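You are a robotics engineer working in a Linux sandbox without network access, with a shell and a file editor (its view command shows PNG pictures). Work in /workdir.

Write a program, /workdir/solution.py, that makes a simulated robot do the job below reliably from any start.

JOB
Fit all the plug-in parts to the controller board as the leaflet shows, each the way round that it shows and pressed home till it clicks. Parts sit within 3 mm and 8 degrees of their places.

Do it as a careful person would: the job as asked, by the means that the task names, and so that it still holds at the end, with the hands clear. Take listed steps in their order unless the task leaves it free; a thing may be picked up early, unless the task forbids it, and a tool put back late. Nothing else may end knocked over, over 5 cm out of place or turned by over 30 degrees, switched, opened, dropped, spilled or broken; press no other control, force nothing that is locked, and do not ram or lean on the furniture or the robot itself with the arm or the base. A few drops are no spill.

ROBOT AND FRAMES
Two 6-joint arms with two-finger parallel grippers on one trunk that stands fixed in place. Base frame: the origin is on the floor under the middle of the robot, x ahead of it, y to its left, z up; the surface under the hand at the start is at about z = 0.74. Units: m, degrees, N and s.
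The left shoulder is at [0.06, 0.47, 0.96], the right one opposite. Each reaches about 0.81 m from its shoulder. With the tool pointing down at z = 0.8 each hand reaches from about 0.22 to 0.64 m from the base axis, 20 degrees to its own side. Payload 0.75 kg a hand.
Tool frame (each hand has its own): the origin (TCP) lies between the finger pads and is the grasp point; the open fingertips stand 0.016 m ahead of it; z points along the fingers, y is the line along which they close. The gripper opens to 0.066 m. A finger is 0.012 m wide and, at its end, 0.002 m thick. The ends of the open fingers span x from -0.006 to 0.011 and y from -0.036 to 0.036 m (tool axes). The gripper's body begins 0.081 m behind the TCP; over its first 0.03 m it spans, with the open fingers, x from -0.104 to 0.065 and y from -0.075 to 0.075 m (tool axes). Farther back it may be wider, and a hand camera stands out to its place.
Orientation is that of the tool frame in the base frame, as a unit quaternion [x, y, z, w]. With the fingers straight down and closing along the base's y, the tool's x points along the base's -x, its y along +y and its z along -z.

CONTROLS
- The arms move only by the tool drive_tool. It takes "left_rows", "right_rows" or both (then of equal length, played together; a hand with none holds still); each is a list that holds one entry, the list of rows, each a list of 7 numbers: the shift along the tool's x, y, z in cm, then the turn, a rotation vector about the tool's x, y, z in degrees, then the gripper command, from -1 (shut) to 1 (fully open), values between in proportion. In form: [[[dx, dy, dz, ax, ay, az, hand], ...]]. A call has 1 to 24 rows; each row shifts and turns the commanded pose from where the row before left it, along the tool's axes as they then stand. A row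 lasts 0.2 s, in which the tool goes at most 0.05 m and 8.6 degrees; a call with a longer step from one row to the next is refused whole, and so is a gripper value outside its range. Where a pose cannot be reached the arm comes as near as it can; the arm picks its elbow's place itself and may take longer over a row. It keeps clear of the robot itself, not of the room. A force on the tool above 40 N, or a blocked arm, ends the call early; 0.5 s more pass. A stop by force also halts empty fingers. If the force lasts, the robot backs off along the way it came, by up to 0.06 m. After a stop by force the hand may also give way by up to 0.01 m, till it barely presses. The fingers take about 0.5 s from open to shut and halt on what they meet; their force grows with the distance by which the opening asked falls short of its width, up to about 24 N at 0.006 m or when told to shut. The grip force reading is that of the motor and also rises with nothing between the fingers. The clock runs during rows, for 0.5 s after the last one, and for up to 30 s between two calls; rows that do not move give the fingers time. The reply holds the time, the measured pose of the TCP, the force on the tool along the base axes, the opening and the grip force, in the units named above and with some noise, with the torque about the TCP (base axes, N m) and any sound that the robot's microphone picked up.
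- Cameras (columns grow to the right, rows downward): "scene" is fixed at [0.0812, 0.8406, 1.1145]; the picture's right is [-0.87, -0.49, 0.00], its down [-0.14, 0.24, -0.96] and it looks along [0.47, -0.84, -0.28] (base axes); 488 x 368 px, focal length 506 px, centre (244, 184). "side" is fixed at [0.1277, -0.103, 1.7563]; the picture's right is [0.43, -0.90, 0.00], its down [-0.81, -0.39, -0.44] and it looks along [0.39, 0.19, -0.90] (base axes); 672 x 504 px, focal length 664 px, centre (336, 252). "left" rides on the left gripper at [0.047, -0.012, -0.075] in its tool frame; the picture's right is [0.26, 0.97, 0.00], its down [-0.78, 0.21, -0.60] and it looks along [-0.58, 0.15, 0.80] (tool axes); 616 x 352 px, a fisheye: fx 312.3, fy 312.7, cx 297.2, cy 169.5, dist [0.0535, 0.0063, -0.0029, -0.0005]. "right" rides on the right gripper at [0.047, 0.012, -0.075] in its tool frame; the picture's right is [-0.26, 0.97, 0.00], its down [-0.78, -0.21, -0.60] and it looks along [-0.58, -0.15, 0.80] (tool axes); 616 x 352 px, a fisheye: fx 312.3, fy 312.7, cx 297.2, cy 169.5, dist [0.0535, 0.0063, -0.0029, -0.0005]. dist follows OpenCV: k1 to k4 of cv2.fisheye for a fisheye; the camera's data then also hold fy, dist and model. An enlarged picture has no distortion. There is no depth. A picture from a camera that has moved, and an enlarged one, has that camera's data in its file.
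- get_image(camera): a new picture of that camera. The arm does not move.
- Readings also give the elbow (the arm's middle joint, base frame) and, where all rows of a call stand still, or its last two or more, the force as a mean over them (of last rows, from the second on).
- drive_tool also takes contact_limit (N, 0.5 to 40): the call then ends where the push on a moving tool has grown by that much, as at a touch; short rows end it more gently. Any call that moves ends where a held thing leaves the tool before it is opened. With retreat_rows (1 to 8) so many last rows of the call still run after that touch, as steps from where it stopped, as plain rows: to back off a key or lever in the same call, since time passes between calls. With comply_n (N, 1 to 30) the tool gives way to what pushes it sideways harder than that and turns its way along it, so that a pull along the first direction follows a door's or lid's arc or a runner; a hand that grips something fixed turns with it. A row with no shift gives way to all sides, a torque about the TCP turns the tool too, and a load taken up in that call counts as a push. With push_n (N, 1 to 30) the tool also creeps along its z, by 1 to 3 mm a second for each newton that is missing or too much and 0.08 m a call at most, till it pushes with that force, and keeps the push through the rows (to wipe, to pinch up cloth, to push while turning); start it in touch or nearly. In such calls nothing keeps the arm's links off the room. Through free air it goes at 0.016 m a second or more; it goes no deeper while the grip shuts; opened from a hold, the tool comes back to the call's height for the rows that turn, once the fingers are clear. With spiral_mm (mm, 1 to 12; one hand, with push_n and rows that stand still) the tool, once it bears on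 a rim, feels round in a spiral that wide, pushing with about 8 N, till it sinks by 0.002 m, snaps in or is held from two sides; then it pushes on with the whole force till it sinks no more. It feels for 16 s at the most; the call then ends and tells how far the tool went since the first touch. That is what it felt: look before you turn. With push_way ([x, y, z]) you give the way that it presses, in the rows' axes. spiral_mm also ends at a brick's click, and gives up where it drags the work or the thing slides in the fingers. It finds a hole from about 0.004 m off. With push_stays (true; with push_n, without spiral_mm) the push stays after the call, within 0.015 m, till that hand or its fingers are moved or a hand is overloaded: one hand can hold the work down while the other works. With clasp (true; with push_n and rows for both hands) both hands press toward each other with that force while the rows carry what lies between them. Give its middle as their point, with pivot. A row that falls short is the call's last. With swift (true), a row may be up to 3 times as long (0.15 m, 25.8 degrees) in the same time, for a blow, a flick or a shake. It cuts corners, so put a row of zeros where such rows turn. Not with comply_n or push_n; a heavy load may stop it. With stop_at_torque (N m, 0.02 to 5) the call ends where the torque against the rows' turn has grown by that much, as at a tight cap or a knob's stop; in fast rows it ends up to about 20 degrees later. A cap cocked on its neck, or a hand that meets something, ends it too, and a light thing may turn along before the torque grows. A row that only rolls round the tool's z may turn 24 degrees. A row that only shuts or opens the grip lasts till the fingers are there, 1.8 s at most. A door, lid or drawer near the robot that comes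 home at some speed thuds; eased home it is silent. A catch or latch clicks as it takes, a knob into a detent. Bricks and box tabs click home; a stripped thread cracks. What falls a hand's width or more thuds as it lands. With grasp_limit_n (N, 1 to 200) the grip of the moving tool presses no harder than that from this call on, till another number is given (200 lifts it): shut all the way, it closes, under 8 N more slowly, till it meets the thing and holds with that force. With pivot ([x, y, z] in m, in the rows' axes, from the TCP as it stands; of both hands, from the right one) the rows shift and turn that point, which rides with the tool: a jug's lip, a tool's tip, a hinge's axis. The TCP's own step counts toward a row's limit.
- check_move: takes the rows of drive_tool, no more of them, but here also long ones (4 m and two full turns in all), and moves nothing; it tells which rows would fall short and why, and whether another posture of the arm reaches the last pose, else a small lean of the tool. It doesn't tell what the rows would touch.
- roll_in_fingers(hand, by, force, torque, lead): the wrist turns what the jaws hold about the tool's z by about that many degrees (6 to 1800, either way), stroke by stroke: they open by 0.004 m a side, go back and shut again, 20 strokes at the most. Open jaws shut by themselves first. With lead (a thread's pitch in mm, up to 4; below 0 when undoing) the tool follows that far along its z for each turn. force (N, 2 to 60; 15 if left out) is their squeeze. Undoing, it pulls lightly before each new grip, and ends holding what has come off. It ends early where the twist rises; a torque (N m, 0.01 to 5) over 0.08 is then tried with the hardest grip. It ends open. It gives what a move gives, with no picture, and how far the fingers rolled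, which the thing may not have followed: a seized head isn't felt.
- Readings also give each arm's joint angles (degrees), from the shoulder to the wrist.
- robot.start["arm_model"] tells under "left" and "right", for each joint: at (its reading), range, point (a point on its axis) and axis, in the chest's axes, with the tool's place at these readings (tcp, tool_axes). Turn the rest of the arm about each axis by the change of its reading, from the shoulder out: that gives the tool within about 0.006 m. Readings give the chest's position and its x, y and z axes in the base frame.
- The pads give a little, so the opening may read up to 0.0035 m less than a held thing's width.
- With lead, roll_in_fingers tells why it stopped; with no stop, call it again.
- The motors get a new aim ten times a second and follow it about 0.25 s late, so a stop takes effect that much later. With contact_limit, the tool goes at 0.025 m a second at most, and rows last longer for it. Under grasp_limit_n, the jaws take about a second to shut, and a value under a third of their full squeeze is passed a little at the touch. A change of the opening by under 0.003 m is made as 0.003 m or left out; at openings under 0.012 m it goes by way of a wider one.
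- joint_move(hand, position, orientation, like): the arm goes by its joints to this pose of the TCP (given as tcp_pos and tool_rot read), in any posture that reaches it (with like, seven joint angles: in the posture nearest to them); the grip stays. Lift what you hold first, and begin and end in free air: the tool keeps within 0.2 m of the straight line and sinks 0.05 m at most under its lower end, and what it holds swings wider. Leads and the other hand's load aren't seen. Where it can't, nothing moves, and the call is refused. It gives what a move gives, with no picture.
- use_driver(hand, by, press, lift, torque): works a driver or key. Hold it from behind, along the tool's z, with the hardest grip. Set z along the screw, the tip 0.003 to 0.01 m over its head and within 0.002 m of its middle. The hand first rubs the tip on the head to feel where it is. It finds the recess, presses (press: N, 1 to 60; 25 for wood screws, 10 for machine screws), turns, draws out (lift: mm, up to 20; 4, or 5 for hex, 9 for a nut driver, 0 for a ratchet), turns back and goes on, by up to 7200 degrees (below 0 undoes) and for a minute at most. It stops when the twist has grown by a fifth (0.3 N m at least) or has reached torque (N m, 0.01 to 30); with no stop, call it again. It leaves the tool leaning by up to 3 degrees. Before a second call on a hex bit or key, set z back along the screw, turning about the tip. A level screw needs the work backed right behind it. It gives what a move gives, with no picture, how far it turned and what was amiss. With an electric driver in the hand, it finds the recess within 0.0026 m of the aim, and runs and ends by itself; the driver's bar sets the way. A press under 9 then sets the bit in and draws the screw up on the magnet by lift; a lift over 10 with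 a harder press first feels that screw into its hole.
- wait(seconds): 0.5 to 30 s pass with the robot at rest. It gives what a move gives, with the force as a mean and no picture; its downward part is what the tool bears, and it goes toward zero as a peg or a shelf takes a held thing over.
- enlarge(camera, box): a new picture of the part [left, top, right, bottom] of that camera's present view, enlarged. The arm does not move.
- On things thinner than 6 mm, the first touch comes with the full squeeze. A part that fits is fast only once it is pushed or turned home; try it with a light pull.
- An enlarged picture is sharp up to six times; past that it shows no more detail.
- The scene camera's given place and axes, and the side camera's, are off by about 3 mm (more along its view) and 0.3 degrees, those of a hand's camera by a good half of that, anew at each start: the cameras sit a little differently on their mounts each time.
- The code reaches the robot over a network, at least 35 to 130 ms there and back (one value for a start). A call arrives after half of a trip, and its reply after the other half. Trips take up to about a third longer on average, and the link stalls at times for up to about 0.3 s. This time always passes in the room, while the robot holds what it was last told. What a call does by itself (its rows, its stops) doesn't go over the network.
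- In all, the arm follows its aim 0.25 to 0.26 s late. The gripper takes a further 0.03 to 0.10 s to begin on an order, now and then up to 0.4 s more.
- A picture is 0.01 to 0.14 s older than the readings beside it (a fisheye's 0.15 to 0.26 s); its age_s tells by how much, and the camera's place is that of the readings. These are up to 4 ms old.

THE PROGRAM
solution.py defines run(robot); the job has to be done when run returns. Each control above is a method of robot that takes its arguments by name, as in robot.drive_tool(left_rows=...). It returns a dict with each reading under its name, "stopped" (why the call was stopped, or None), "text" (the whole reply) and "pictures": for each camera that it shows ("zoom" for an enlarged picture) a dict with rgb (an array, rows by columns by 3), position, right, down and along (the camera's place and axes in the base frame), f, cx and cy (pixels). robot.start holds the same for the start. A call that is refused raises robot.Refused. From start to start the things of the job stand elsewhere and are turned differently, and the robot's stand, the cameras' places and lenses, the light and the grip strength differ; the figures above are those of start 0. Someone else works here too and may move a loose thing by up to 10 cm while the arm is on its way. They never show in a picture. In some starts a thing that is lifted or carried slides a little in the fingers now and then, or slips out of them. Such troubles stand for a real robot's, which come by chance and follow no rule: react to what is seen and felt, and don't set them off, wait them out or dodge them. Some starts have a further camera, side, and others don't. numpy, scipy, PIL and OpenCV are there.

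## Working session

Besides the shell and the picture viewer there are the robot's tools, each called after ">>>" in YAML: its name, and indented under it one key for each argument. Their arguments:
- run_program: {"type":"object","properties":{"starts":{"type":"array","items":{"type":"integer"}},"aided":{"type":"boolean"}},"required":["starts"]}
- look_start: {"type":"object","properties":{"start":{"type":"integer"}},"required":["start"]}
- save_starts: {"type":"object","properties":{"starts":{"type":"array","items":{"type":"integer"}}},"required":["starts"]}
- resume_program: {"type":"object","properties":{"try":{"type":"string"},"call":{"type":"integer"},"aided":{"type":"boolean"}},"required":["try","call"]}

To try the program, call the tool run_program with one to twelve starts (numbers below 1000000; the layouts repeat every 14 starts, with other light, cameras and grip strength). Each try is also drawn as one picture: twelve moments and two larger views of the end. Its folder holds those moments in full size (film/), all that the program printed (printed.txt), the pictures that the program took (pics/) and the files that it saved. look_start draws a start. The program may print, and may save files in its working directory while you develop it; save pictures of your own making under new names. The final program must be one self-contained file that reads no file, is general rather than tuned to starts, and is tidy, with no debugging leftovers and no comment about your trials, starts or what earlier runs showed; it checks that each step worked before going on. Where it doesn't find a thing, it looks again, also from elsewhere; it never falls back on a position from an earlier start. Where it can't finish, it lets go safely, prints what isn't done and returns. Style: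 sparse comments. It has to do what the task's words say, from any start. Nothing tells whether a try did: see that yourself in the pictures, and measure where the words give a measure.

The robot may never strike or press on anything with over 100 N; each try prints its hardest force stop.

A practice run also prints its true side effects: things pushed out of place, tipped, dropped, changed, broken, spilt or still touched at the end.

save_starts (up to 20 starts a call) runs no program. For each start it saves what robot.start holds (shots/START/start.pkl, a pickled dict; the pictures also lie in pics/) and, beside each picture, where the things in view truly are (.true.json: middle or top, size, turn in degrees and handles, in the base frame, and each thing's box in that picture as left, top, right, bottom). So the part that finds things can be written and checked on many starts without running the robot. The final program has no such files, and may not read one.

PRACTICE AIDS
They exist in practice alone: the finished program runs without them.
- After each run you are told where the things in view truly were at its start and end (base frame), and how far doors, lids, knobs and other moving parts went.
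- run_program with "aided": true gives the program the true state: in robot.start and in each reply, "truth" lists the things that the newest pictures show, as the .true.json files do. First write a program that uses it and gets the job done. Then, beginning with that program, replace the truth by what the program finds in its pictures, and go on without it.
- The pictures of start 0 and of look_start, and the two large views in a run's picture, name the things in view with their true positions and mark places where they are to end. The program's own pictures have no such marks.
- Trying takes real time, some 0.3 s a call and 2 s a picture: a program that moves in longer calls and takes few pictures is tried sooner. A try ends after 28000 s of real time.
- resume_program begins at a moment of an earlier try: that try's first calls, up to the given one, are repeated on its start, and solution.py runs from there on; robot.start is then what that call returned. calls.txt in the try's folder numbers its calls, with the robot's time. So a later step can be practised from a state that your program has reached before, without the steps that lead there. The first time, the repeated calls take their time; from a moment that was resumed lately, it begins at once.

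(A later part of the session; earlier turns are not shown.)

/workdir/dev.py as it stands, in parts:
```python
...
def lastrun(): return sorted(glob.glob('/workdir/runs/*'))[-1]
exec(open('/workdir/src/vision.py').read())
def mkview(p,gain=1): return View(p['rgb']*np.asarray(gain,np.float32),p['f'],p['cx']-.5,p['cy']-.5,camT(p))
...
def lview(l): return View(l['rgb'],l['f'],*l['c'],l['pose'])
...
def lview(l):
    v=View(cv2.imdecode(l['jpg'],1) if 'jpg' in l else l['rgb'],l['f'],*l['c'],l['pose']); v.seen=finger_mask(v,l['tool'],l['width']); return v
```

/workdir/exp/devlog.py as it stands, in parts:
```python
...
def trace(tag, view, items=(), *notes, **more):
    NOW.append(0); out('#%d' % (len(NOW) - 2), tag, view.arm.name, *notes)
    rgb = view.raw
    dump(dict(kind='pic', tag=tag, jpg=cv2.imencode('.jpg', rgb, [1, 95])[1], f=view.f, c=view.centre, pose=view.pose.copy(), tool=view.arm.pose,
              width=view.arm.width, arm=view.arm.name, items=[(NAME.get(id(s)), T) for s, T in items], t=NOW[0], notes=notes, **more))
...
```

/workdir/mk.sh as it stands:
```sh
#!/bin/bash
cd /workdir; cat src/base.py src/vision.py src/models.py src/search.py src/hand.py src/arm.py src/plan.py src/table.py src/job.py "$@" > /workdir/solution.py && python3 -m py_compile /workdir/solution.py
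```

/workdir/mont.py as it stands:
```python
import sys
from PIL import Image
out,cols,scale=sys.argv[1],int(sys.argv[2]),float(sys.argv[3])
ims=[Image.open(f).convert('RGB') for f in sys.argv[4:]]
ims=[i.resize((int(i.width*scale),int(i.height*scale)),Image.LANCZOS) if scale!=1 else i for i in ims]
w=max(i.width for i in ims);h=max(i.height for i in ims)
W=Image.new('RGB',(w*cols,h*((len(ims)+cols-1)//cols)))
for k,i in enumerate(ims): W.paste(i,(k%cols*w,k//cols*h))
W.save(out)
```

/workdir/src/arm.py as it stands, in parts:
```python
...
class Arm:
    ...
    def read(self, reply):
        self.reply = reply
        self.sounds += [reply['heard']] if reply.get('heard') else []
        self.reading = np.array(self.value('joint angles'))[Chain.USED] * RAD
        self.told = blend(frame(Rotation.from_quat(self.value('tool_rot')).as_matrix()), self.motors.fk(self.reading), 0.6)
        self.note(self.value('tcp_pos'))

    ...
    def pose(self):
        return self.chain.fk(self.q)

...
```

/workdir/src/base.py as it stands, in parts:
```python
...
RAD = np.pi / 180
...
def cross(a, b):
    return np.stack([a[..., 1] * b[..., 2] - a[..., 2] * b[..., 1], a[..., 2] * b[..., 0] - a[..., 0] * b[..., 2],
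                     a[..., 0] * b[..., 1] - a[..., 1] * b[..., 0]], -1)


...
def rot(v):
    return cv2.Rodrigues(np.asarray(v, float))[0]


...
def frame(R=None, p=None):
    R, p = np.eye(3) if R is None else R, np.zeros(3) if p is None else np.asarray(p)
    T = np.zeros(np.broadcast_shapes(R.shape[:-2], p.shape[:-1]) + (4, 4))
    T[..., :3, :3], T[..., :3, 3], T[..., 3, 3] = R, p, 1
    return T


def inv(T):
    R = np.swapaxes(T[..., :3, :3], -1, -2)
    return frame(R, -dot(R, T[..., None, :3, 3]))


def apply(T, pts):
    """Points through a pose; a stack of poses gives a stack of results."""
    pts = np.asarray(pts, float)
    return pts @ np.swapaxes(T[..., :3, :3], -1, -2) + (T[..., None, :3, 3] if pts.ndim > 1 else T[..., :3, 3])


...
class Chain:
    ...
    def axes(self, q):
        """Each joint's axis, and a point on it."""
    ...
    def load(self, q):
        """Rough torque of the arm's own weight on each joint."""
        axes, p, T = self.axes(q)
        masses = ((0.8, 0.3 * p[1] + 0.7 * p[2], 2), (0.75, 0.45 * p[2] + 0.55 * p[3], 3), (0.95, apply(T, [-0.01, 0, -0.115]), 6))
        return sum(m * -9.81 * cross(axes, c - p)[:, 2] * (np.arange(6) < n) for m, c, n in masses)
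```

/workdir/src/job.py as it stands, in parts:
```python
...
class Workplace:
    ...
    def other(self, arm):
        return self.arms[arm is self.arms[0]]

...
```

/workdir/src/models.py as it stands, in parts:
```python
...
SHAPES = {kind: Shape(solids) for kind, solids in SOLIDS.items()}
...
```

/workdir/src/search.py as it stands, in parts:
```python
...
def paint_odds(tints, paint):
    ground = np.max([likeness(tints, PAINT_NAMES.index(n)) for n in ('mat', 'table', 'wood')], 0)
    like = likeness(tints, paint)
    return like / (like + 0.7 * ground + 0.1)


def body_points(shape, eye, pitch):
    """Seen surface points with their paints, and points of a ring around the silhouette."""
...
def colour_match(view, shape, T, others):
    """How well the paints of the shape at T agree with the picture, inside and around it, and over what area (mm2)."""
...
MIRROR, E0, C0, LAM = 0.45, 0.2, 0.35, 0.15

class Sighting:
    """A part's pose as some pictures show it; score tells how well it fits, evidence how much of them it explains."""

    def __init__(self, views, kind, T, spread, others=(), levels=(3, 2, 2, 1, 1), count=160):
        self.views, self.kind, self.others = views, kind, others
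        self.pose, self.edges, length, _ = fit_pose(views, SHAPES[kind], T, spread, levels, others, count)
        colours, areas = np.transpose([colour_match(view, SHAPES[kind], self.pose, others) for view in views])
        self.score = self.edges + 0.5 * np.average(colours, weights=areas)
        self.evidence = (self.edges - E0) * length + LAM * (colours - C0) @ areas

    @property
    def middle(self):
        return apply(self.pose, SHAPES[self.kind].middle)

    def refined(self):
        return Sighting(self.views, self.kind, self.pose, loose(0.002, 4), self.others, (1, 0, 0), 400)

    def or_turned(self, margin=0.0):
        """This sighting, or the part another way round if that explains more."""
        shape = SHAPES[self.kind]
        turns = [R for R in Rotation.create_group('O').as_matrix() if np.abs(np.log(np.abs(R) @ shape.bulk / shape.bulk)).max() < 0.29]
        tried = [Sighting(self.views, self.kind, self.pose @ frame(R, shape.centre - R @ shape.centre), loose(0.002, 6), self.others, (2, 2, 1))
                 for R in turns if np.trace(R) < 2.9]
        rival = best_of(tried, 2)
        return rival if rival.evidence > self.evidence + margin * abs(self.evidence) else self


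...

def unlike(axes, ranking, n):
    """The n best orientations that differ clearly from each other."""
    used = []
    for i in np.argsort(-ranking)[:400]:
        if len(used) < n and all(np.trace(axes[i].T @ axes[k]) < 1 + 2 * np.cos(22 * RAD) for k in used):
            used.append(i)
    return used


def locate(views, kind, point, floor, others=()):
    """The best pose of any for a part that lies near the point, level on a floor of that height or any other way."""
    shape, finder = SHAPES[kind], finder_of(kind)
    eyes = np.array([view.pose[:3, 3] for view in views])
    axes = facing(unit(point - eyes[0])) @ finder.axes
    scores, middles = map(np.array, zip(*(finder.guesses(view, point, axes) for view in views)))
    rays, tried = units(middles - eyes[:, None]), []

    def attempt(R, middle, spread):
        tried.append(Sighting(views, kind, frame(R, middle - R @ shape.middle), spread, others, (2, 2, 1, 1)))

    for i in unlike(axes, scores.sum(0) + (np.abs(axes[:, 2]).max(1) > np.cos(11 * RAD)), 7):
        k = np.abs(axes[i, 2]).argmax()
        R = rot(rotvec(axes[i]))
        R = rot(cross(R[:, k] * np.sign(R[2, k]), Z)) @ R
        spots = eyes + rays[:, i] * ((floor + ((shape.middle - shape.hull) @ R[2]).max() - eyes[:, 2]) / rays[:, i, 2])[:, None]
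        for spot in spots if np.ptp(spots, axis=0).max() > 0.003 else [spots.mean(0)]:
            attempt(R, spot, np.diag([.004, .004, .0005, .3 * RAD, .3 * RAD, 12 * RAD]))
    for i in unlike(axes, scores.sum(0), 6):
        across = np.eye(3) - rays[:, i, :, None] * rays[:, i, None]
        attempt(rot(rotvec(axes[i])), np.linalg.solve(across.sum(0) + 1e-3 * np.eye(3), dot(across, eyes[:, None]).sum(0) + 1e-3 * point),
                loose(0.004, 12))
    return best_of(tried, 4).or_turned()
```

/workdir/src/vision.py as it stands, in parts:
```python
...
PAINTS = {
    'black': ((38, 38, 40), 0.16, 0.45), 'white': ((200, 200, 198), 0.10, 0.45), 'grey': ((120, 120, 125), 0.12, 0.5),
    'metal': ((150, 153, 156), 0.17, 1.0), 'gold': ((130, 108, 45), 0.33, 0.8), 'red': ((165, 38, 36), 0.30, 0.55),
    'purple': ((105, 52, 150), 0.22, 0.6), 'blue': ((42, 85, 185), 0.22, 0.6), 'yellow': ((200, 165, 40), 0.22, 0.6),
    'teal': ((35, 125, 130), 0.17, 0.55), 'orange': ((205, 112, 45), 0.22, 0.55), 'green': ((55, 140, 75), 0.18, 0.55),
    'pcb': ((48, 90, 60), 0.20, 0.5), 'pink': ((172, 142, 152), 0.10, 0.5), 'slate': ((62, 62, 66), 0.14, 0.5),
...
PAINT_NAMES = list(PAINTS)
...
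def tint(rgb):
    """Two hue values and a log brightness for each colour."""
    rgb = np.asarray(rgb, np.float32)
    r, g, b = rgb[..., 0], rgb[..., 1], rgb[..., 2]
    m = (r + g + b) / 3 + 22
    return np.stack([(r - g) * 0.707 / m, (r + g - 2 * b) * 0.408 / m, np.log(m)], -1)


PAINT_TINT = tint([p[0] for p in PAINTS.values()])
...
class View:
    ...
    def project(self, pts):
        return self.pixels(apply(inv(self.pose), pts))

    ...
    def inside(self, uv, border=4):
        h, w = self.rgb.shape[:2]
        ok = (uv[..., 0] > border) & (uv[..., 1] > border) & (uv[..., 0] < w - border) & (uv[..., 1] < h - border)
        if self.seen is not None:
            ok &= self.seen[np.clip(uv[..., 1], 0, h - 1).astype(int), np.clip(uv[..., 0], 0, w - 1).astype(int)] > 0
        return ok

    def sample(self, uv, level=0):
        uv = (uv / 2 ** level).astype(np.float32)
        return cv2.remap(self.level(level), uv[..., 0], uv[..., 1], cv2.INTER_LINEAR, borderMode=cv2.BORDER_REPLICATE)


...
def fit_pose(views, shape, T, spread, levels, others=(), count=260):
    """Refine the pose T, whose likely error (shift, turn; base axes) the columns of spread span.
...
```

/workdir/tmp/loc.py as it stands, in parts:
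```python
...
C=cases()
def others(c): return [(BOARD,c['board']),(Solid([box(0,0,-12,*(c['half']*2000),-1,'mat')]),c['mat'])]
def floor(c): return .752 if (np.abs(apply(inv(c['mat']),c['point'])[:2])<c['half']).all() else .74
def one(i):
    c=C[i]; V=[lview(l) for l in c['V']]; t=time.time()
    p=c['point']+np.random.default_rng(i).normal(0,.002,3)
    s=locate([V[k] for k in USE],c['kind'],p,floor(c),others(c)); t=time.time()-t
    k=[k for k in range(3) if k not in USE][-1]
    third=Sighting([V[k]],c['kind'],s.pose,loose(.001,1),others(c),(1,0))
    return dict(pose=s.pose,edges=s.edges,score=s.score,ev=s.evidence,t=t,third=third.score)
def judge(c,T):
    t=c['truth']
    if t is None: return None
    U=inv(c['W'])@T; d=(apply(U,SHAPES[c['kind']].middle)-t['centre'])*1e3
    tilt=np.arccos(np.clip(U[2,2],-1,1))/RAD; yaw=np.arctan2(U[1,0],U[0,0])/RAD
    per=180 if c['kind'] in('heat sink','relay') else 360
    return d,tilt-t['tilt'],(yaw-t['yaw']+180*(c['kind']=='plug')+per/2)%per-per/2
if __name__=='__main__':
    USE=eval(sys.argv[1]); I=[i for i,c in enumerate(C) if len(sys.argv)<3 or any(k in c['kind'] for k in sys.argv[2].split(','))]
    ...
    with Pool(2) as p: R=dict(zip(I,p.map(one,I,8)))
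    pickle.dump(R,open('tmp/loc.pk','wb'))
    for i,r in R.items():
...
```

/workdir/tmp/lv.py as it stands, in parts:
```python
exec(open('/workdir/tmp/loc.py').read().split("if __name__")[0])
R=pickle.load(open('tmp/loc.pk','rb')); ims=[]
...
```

```bash
cd /workdir && cat > tmp/d.py <<'E'
exec(open('/workdir/tmp/loc.py').read().split("if __name__")[0])
R=pickle.load(open('tmp/loc.pk','rb'))
for i in (30,32):
    c=C[i]; V=[lview(l) for l in c['V']]; t=c['truth']; T=R[i]['pose']; sh=SHAPES[c['kind']]
    top=apply(T,[0,0,.0167]); Rr=rot(cross(T[:3,2],Z))@T[:3,:3]; U=frame(Rr,top-Rr@[0,0,.0167])
    for sp in (np.diag([.004, .004, .0005, .3 * RAD, .3 * RAD, 12 * RAD]),):
        s=Sighting(V[:2],c['kind'],U,sp,others(c),(2,2,1,1)); r=s.refined(); print(i,'level %.0f refined %.0f vs %.0f'%(s.evidence,r.evidence,R[i]['ev']),judge(c,r.pose))
# paint stats
from collections import defaultdict
S=defaultdict(list)
for i,r in R.items():
    c=C[i]
    if r['third']<.65: continue
    for l in c['V']:
        v=lview(l); sh=SHAPES[c['kind']]; b,p,_=body_points(sh,apply(inv(r['pose']),v.pose[:3,3]),.001); uv=v.project(apply(r['pose'],b)); ok=v.inside(uv)
        if ok.sum()<10: continue
        rgb=v.sample(uv[ok][None])[0]
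        for k in set(p[ok]): S[(PAINT_NAMES[k],c['kind'].split()[-1])].append(rgb[p[ok]==k])
for k in sorted(S):
    a=np.concatenate(S[k]); t=tint(a); j=PAINT_NAMES.index(k[0]); m=np.median(t,0)
    print(k,len(a),np.median(a,0).round(),PAINTS[k[0]],'d',(m-PAINT_TINT[j]).round(2),'sd',((np.percentile(t,90,0)-np.percentile(t,10,0))/2.56).round(2),'odds %.2f'%paint_odds(t,j).mean())
E
python3 tmp/d.py; python3 mont.py tmp/b.png 3 0.75 runs/002_start0/pics/0{02,10,11}_zoom.png runs/002_start0/pics/0{08,09,12}_zoom.png
```

```text
30 level 176 refined 157 vs 158 (array([-0.5422,  0.4584, -0.5316]), np.float64(1.9734981611226179), np.float64(-0.33954742038433494))
32 level 91 refined 147 vs 146 (array([-1.7607, -0.3219,  0.8175]), np.float64(10.482641810857306), np.float64(-1.8830888789609332))
('black', 'driver') 12407 [49. 49. 51.] ((38, 38, 40), 0.16, 0.45) d [-0.01  0.    0.17] sd [0.05 0.1  0.15] odds 0.79
('black', 'knob') 5203 [45. 47. 48.] ((38, 38, 40), 0.16, 0.45) d [-0.02  0.    0.13] sd [0.03 0.04 0.16] odds 0.86
('black', 'plug') 3586 [46. 52. 50.] ((38, 38, 40), 0.16, 0.45) d [-0.05  0.02  0.16] sd [0.13 0.05 0.1 ] odds 0.77
('black', 'processor') 2535 [48. 51. 52.] ((38, 38, 40), 0.16, 0.45) d [-0.02 -0.    0.18] sd [0.09 0.07 0.2 ] odds 0.77
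('black', 'regulator') 3233 [59. 59. 59.] ((38, 38, 40), 0.16, 0.45) d [-0.01  0.01  0.29] sd [0.04 0.07 0.31] odds 0.74
('blue', 'driver') 10481 [ 51.  93. 169.] ((42, 85, 185), 0.22, 0.6) d [0.02 0.16 0.01] sd [0.05 0.11 0.11] odds 0.80
('blue', 'fuse') 5035 [ 52.  99. 192.] ((42, 85, 185), 0.22, 0.6) d [-0.01  0.1   0.07] sd [0.06 0.12 0.11] odds 0.85
('gold', 'driver') 1723 [82. 68. 43.] ((130, 108, 45), 0.33, 0.8) d [-0.02 -0.16 -0.34] sd [0.19 0.18 0.42] odds 0.72
('gold', 'processor') 222 [49. 53. 38.] ((130, 108, 45), 0.33, 0.8) d [-0.2  -0.38 -0.52] sd [0.03 0.12 0.22] odds 0.72
('gold', 'regulator') 663 [106.  89.  54.] ((130, 108, 45), 0.33, 0.8) d [-0.04 -0.19 -0.12] sd [0.07 0.19 0.56] odds 0.65
('green', 'plug') 38790 [ 65. 142.  87.] ((55, 140, 75), 0.18, 0.55) d [ 0.08 -0.05  0.07] sd [0.07 0.03 0.18] odds 0.85
('hole', 'knob') 96 [4. 4. 4.] ((14, 14, 15), 0.2, 0.4) d [ 0.    0.02 -0.33] sd [0.02 0.02 0.18] odds 0.87
('metal', 'fuse') 2889 [150. 151. 154.] ((150, 153, 156), 0.17, 1.0) d [-0.   -0.   -0.01] sd [0.03 0.05 0.25] odds 0.63
('metal', 'plug') 339 [60. 91. 82.] ((150, 153, 156), 0.17, 1.0) d [-0.14 -0.02 -0.57] sd [0.1  0.08 0.29] odds 0.64
('metal', 'processor') 1558 [163. 168. 168.] ((150, 153, 156), 0.17, 1.0) d [-0.01 -0.    0.08] sd [0.07 0.07 0.27] odds 0.57
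('metal', 'regulator') 687 [160. 164. 164.] ((150, 153, 156), 0.17, 1.0) d [-0.01  0.    0.05] sd [0.01 0.02 0.17] odds 0.61
('metal', 'relay') 987 [71. 84. 93.] ((150, 153, 156), 0.17, 1.0) d [-0.06 -0.08 -0.51] sd [0.13 0.15 0.32] odds 0.51
('metal', 'sink') 23284 [ 98. 107. 114.] ((150, 153, 156), 0.17, 1.0) d [-0.02 -0.02 -0.32] sd [0.05 0.06 0.36] odds 0.62
('orange', 'relay') 13103 [200. 114.  49.] ((205, 112, 45), 0.22, 0.55) d [-0.03 -0.04  0.01] sd [0.09 0.15 0.25] odds 0.78
('purple', 'driver') 9252 [ 95.  63. 136.] ((105, 52, 150), 0.22, 0.6) d [-0.12  0.08 -0.03] sd [0.04 0.08 0.11] odds 0.84
('red', 'driver') 9683 [151.  52.  49.] ((165, 38, 36), 0.3, 0.55) d [-0.23 -0.13  0.05] sd [0.13 0.08 0.12] odds 0.81
('red', 'fuse') 4302 [182.  49.  43.] ((165, 38, 36), 0.3, 0.55) d [-0.05 -0.    0.11] sd [0.17 0.12 0.13] odds 0.86
('teal', 'processor') 19421 [ 50. 124. 126.] ((35, 125, 130), 0.17, 0.55) d [0.11 0.08 0.03] sd [0.09 0.07 0.1 ] odds 0.77
('white', 'driver') 1970 [206. 211. 208.] ((200, 200, 198), 0.1, 0.45) d [-0.01 -0.01  0.04] sd [0.03 0.07 0.26] odds 0.53
('white', 'processor') 442 [200. 206. 200.] ((200, 200, 198), 0.1, 0.45) d [-0.03 -0.02  0.01] sd [0.1  0.06 0.31] odds 0.50
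('white', 'regulator') 7185 [181. 181. 175.] ((200, 200, 198), 0.1, 0.45) d [-0.01  0.01 -0.1 ] sd [0.03 0.04 0.21] odds 0.56
('yellow', 'driver') 8832 [197. 169.  50.] ((200, 165, 40), 0.22, 0.6) d [-0.04 -0.06  0.03] sd [0.02 0.08 0.12] odds 0.85
```

View /workdir/tmp/b.png

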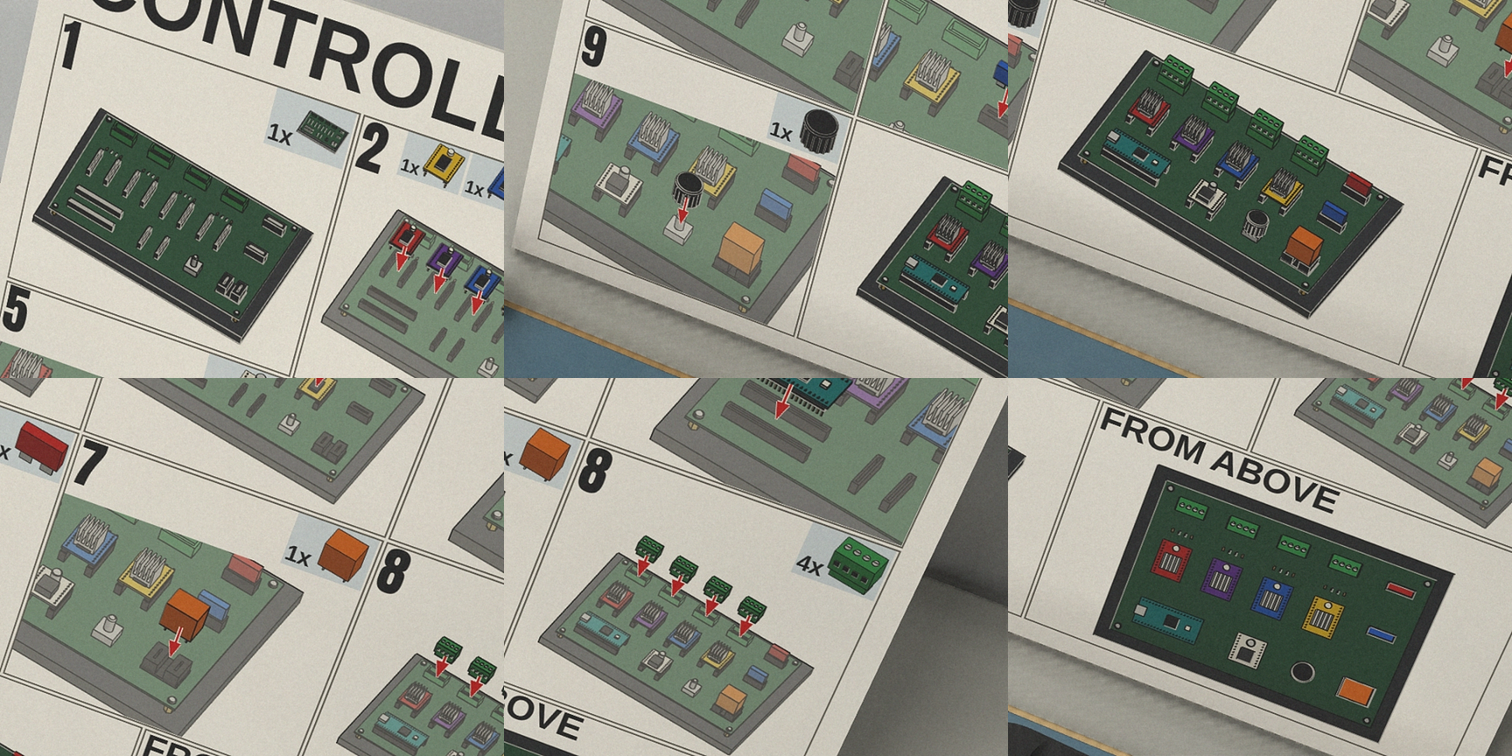

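```bash
cd /workdir && python3 - <<'E'
s=open('src/vision.py').read()
for a,b in (("'black': ((38, 38, 40), 0.16, 0.45)","'black': ((46, 47, 48), 0.14, 0.45)"),("((165, 38, 36), 0.30","((165, 48, 45), 0.28"),("((105, 52, 150), 0.22","((97, 61, 139), 0.19"),
 ("((42, 85, 185), 0.22","((49, 94, 180), 0.2"),("((200, 165, 40), 0.22","((197, 168, 49), 0.2"),("((35, 125, 130), 0.17","((46, 124, 127), 0.17"),("((205, 112, 45), 0.22","((200, 114, 49), 0.22"),("((55, 140, 75), 0.18","((63, 142, 85), 0.17"),("((130, 108, 45), 0.33","((115, 97, 48), 0.33"),("((200, 200, 198), 0.10","((195, 196, 192), 0.10")):
    assert a in s; s=s.replace(a,b)
open('src/vision.py','w').write(s)
s=open('src/search.py').read()
a=s.index("class Sighting"); b=s.index("def unlike")
s=s[:a]+'''LEVEL = np.diag([.004, .004, .0005, .3 * RAD, .3 * RAD, 12 * RAD])


class Sighting:
    """A part's pose as some pictures show it; score tells how well it fits, evidence how much of them it explains."""

    def __init__(self, views, kind, T, spread, others=(), levels=(3, 2, 2, 1, 1), count=160):
        self.views, self.kind, self.others, self.spread = views, kind, others, spread
        self.pose, self.edges, length, _ = fit_pose(views, SHAPES[kind], T, spread, levels, others, count)
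        colours, areas = np.transpose([colour_match(view, SHAPES[kind], self.pose, others) for view in views])
        self.score = self.edges + 0.5 * np.average(colours, weights=areas)
        self.evidence = (self.edges - E0) * length + LAM * (colours - C0) @ areas
        self.evidence += 0.12 * abs(self.evidence) * (spread is LEVEL)

    @property
    def middle(self):
        return apply(self.pose, SHAPES[self.kind].middle)

    def refined(self):
        return Sighting(self.views, self.kind, self.pose, self.spread, self.others, (1, 1, 0), 400)

    def or_turned(self, margin=0.0):
        """This sighting, or the part another way round if that explains more."""
        shape = SHAPES[self.kind]
        turns = [R for R in Rotation.create_group('O').as_matrix() if np.abs(np.log(np.abs(R) @ shape.bulk / shape.bulk)).max() < 0.29]
        tried = [Sighting(self.views, self.kind, self.pose @ frame(R, shape.centre - R @ shape.centre), self.spread, self.others, (2, 2, 1))
                 for R in turns if np.trace(R) < 2.9]
        rival = best_of(tried, 2)
        return rival if rival.evidence > self.evidence + margin * abs(self.evidence) else self


def best_of(sightings, n):
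    return max((s.refined() for s in sorted(sightings, key=lambda s: -s.evidence)[:n]), key=lambda s: s.evidence)


'''+s[b:]
s=s.replace("attempt(R, spot, np.diag([.004, .004, .0005, .3 * RAD, .3 * RAD, 12 * RAD]))","attempt(R, spot, LEVEL)")
open('src/search.py','w').write(s)
E
export OMP_NUM_THREADS=1 OPENBLAS_NUM_THREADS=1; time python3 tmp/loc.py "(0,1)"; python3 tmp/loc.py "(2,0)" sink,reg,relay,proc,plug;  python3 tmp/loc.py "(1,2)" sink,reg,relay,proc,plug
```

```text
17 201 heat sink sc 0.63 ev 107 third 1.12 (array([ 0.7, -1.2, -1.1]), 'tilt -0(90) yaw -0')
21 202 heat sink sc 0.88 ev 205 third 1.11 (array([-3.3,  2.8, -1.9]), 'tilt 0(90) yaw 71')
32 205 heat sink sc 0.74 ev 136 third 0.63 (array([-1.6, -0.5,  0.9]), 'tilt 11(0) yaw -2')
43 202 knob sc 1.05 ev 135 third 0.04 None
55 202 plug sc 0.89 ev 167 third 1.01 (array([-3.3, -0.2, -1. ]), 'tilt -0(90) yaw 60')
79 204 processor sc 0.66 ev 200 third 0.98 (array([-2.9, -1.3, -0.2]), 'tilt 1(0) yaw -1')
93 204 red driver sc 0.85 ev 240 third 0.95 (array([ 3.3, -2.1, -0.6]), 'tilt 1(177) yaw 180')
95 207 red driver sc 0.85 ev 239 third 0.91 (array([ 0.7, -1.1, -1.1]), 'tilt 1(177) yaw -180')
102 207 red fuse sc 1.20 ev 165 third 0.06 None
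106 203 regulator sc 0.68 ev 130 third 0.67 (array([-0.5, -0.9, -0.7]), 'tilt -0(176) yaw 0')
108 205 regulator sc 0.41 ev 28 third 0.72 (array([-0.7, -2.1, -0.1]), 'tilt 4(176) yaw -0')
120 203 yellow driver sc 0.06 ev -96 third 0.03 (array([ 1. , -4.3,  8. ]), 'tilt 90(0) yaw -14')
blue driver 7 score [0.87 0.89] ev [233. 252.] t 1.3 [ 0.1 -0.2 -0.1]
blue fuse 7 score [1.01 1.06] ev [129. 142.] t 0.8 None
heat sink 28 score [0.78 0.89] ev [173. 211.] t 1.4 [ 0.1 -0.2 -0.1]
knob 6 score [0.99 1.04] ev [111. 133.] t 1.0 None
plug 28 score [0.92 1.05] ev [206. 258.] t 0.9 [ 0.2 -0.1 -0.4]
processor 7 score [0.72 0.85] ev [229. 346.] t 1.9 [-0.7 -0.6 -0.2]
purple driver 7 score [0.92 0.98] ev [252. 298.] t 1.6 [ 0.  -0.5 -0.1]
red driver 7 score [0.84 0.87] ev [230. 240.] t 1.7 [-0.1 -0.5 -0.6]
red fuse 7 score [0.99 1.08] ev [125. 147.] t 0.9 None
regulator 7 score [0.58 0.92] ev [ 89. 239.] t 1.6 [-0.4 -0.6 -0.1]
relay 7 score [0.92 0.96] ev [192. 218.] t 1.1 [-0.1 -0.2 -0.5]
yellow driver 7 score [0.55 0.93] ev [ 97. 275.] t 1.7 [ 0.2 -0.4 -0.1]
26 204 heat sink sc 0.77 ev 174 third 0.43 (array([ 4.9, -3.4, -1.7]), 'tilt 57(0) yaw -2')
36 207 heat sink sc 0.79 ev 147 third 0.57 (array([ 1.9, -0.6,  1.6]), 'tilt 86(0) yaw 1')
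55 202 plug sc 0.96 ev 161 third 0.98 (array([-3.6,  0.3, -1.3]), 'tilt -0(90) yaw -20')
106 203 regulator sc 0.66 ev 116 third 0.71 (array([-0.7, -0.7, -0.3]), 'tilt 0(176) yaw -0')
108 205 regulator sc 0.56 ev 81 third 0.38 (array([-0.1, -3.7, -8.3]), 'tilt 1(176) yaw -0')
heat sink 28 score [0.83 0.97] ev [181. 224.] t 1.6 [ 0.1 -0.3 -0.5]
plug 28 score [1.01 1.07] ev [216. 265.] t 1.0 [ 0.1 -0.1 -0.5]
processor 7 score [0.78 0.85] ev [257. 342.] t 1.7 [-0.2 -0.7 -0.4]
regulator 7 score [0.62 0.93] ev [102. 233.] t 1.7 [-0.2 -0.7  0.1]
relay 7 score [0.91 0.94] ev [188. 205.] t 1.1 [ 0.2 -0.1 -0.5]
17 201 heat sink sc 1.05 ev 287 third 0.39 (array([ 0.6, -1.3, -0.9]), 'tilt 0(90) yaw -0')
21 202 heat sink sc 1.00 ev 204 third 0.98 (array([-3.2,  2.7, -1.2]), 'tilt 1(90) yaw 72')
33 205 heat sink sc 0.82 ev 174 third 0.57 (array([ 3.1,  0.5, -3. ]), 'tilt 84(0) yaw 0')
55 202 plug sc 0.86 ev 148 third 0.94 (array([-2.9,  0.1, -1.8]), 'tilt -0(90) yaw 18')
59 203 plug sc 0.97 ev 153 third 0.96 (array([ 1. , -0.4, -0.6]), 'tilt -0(180) yaw 180')
106 203 regulator sc 0.67 ev 124 third 0.69 (array([-0.6, -0.8, -0.9]), 'tilt 0(176) yaw -180')
108 205 regulator sc 0.74 ev 145 third 0.12 (array([-0.1, -1.1, -0.9]), 'tilt -0(176) yaw 0')
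heat sink 28 score [0.86 0.95] ev [175. 223.] t 1.6 [ 0.1 -0.2 -0.1]
plug 28 score [0.99 1.04] ev [231. 253.] t 1.0 [ 0.1 -0.1 -0.3]
processor 7 score [0.82 0.86] ev [295. 353.] t 1.6 [-0.8 -0.6  0.2]
regulator 7 score [0.71 0.97] ev [137. 250.] t 1.7 [-0.2 -0.8  0.2]
relay 7 score [0.89 0.99] ev [187. 211.] t 1.1 [-0.3 -0.3 -0.4]
real	1m25.835s
user	2m39.686s
sys	0m0.886s
```

```bash
cd /workdir && python3 - <<'E'
s=open('src/search.py').read()
s=s.replace('''    """The n best orientations that differ clearly from each other."""
    used = []
    for i in np.argsort(-ranking)[:400]:
        if len(used) < n and all(np.trace(axes[i].T @ axes[k]) < 1 + 2 * np.cos(22 * RAD) for k in used):
            used.append(i)
    return used''','''    """The n best orientations that differ clearly from each other, a half turn aside."""
    used = []
    while len(used) < n:
        used.append(ranking.argmax())
        alike = (axes * axes[used[-1]]).sum(1)
        ranking = np.where(np.abs(alike[:, 0] + alike[:, 1]) + alike[:, 2] > 1 + 2 * np.cos(22 * RAD), -1, ranking)
    return used''')
s=s.replace("for i in unlike(axes, scores.sum(0) + (np.abs(axes[:, 2]).max(1) > np.cos(11 * RAD)), 7):","""level, upright = np.abs(axes[:, 2]).max(1) > np.cos(11 * RAD), axes[:, 2, 2] > 0.5
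    for i in unlike(axes, scores.sum(0) * (level & upright), 2) + unlike(axes, scores.sum(0) * (level & ~upright), 4):""")
s=s.replace("unlike(axes, scores.sum(0), 6)","unlike(axes, scores.sum(0), 4)")
open('src/search.py','w').write(s)
s=open('tmp/loc.py').read()
s=s.replace("k=[k for k in range(3) if k not in USE][-1]","k=([2]+[k for k in range(3) if k not in USE])[-1]")
open('tmp/loc.py','w').write(s)
E
export OMP_NUM_THREADS=1 OPENBLAS_NUM_THREADS=1; for u in "(0,1)" "(2,0)" "(1,2)"; do python3 tmp/loc.py "$u" sink,reg | grep -v "^[a-z]"; echo; done; python3 tmp/loc.py "(0,1,2)"
```

```text
17 201 heat sink sc 0.63 ev 107 third 1.12 (array([ 0.7, -1.2, -1.1]), 'tilt 0(90) yaw -0')
21 202 heat sink sc 0.88 ev 205 third 1.11 (array([-3.3,  2.8, -1.9]), 'tilt 0(90) yaw 65')
32 205 heat sink sc 0.74 ev 135 third 0.63 (array([-1.6, -0.5,  0.9]), 'tilt 11(0) yaw -2')
106 203 regulator sc 0.68 ev 130 third 0.67 (array([-0.5, -0.9, -0.7]), 'tilt -0(176) yaw 0')
108 205 regulator sc 0.41 ev 28 third 0.72 (array([-0.7, -2.1, -0.1]), 'tilt 4(176) yaw -0')

21 202 heat sink sc 1.02 ev 232 third 1.00 (array([-3.4,  2.8, -2. ]), 'tilt -0(90) yaw 29')
26 204 heat sink sc 0.77 ev 174 third 0.43 (array([ 4.9, -3.4, -1.7]), 'tilt 57(0) yaw -2')
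36 207 heat sink sc 0.88 ev 156 third 0.74 (array([ 2.1, -0.9,  0.7]), 'tilt 10(0) yaw 0')
106 203 regulator sc 0.66 ev 116 third 0.71 (array([-0.7, -0.7, -0.3]), 'tilt 0(176) yaw -0')
108 205 regulator sc 0.56 ev 81 third 0.38 (array([-0.1, -3.7, -8.3]), 'tilt 1(176) yaw -0')

17 201 heat sink sc 1.05 ev 287 third 0.39 (array([ 0.6, -1.3, -0.9]), 'tilt 0(90) yaw -0')
21 202 heat sink sc 1.00 ev 203 third 0.98 (array([-3.2,  2.7, -1.2]), 'tilt 1(90) yaw 72')
33 205 heat sink sc 0.82 ev 174 third 0.57 (array([ 3.1,  0.5, -3. ]), 'tilt 84(0) yaw 0')
106 203 regulator sc 0.67 ev 124 third 0.69 (array([-0.6, -0.8, -0.9]), 'tilt 0(176) yaw -180')
108 205 regulator sc 0.74 ev 145 third 0.12 (array([-0.1, -1.1, -0.9]), 'tilt -0(176) yaw 0')

21 202 heat sink sc 0.93 ev 300 third 1.11 (array([-3.3,  2.8, -1.9]), 'tilt 0(90) yaw 71')
43 202 knob sc 0.74 ev 104 third 0.04 None
55 202 plug sc 0.85 ev 215 third 1.01 (array([-3.3,  0. , -1.4]), 'tilt -0(90) yaw 64')
93 204 red driver sc 0.88 ev 382 third 0.95 (array([ 3.3, -2.1, -0.6]), 'tilt 1(177) yaw 180')
95 207 red driver sc 0.86 ev 358 third 0.92 (array([ 0.8, -1.2, -1.1]), 'tilt 1(177) yaw -180')
102 207 red fuse sc 0.81 ev 132 third 0.06 None
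106 203 regulator sc 0.66 ev 177 third 0.67 (array([-0.5, -0.9, -0.7]), 'tilt 0(176) yaw 0')
108 205 regulator sc 0.48 ev 84 third 0.72 (array([-0.1, -1.2, -1.1]), 'tilt 3(176) yaw 180')
110 208 regulator sc 0.82 ev 312 third 0.83 (array([-0.2, -1. , -0.2]), 'tilt 1(176) yaw 180')
120 203 yellow driver sc 0.05 ev -113 third 0.04 (array([-1.6,  9.9,  4.7]), 'tilt 90(0) yaw -3')
blue driver 7 score [0.87 0.91] ev [353. 382.] t 2.0 [ 0.2 -0.2 -0.2]
blue fuse 7 score [1.03 1.06] ev [196. 215.] t 1.2 None
heat sink 28 score [0.83 0.92] ev [261. 318.] t 2.2 [ 0.1 -0.2 -0.2]
knob 6 score [0.8  0.95] ev [112. 167.] t 1.4 None
plug 28 score [0.96 1.04] ev [323. 376.] t 1.4 [ 0.1 -0.1 -0.4]
processor 7 score [0.73 0.84] ev [364. 502.] t 2.8 [-0.6 -0.6 -0.1]
purple driver 7 score [0.91 0.96] ev [348. 425.] t 2.6 [ 0.1 -0.5 -0.1]
red driver 7 score [0.84 0.9 ] ev [347. 382.] t 2.6 [ 0.1 -0.2 -0.6]
red fuse 7 score [0.91 1.03] ev [156. 203.] t 1.3 None
regulator 7 score [0.59 0.94] ev [140. 369.] t 2.3 [-0.2 -0.7  0. ]
relay 7 score [0.87 0.94] ev [272. 307.] t 1.5 [-0.1 -0.1 -0.5]
yellow driver 7 score [0.55 0.89] ev [155. 373.] t 2.4 [ 0.1  0.1 -0.1]
```

```bash
cd /workdir && cat > tmp/x.py <<'E'
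exec(open('/workdir/tmp/loc.py').read().split("if __name__")[0])
pairs=[('heat sink',k) for k in ('regulator','knob')]+[('regulator','heat sink'),('regulator','knob'),('knob','heat sink'),('knob','regulator'),('red driver','red fuse'),('blue driver','blue fuse'),('purple driver','blue driver'),('red fuse','relay'),('red driver','relay'),('yellow driver','relay'),('processor','plug'),('plug','processor'),('blue driver','processor'),('blue driver','purple driver')]
def f(p):
    o=[]
    for c in C:
        if c['kind']==p[1]:
            s=locate([lview(l) for l in c['V']],p[0],c['point'],floor(c),others(c)); o.append('%.2f/%.0f'%(s.score,s.evidence))
            if len(o)==6: break
    return p,' '.join(o)
with Pool(2) as P:
    for r in P.map(f,pairs,1): print(*r)
E
export OMP_NUM_THREADS=1 OPENBLAS_NUM_THREADS=1; python3 tmp/x.py
```

```text
('heat sink', 'regulator') 0.61/105 0.68/141 0.48/51 0.59/97 0.52/83 0.64/145
('heat sink', 'knob') 0.49/43 0.42/17 0.50/59 0.49/45 0.54/78 0.48/37
('regulator', 'heat sink') 0.37/3 0.34/-15 0.32/-14 0.29/-29 0.35/-9 0.31/-20
('regulator', 'knob') 0.35/-14 0.24/-54 0.27/-40 0.33/-20 0.33/-23 0.35/-28
('knob', 'heat sink') 0.41/-1 0.33/-15 0.43/-8 0.28/-23 0.37/-9 0.30/-26
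('knob', 'regulator') 0.44/20 0.49/27 0.20/-47 0.41/6 0.29/-27 0.42/14
('red driver', 'red fuse') 0.41/8 0.57/26 0.37/-12 0.43/11 0.47/31 0.48/12
('blue driver', 'blue fuse') 0.41/7 0.38/-5 0.36/-16 0.40/9 0.38/-2 0.41/9
('purple driver', 'blue driver') 0.42/35 0.41/26 0.51/92 0.42/32 0.45/55 0.42/34
('red fuse', 'relay') 0.38/-1 0.44/9 0.47/22 0.49/29 0.46/11 0.44/10
('red driver', 'relay') 0.36/-15 0.35/-19 0.38/2 0.37/-9 0.35/-23 0.39/1
('yellow driver', 'relay') 0.34/-24 0.35/-19 0.37/-7 0.34/-23 0.36/-17 0.37/-9
('processor', 'plug') 0.20/-43 0.16/-80 0.26/-45 0.11/-23 0.12/-19 0.18/-66
('plug', 'processor') 0.22/-4 0.27/-40 0.34/-15 0.25/-44 0.18/-44 0.28/-34
('blue driver', 'processor') 0.31/-40 0.32/-29 0.29/-52 0.00/-0 0.28/-56 0.36/-9
('blue driver', 'purple driver') 0.47/72 0.44/44 0.48/72 0.77/213 0.42/34 0.43/44
```

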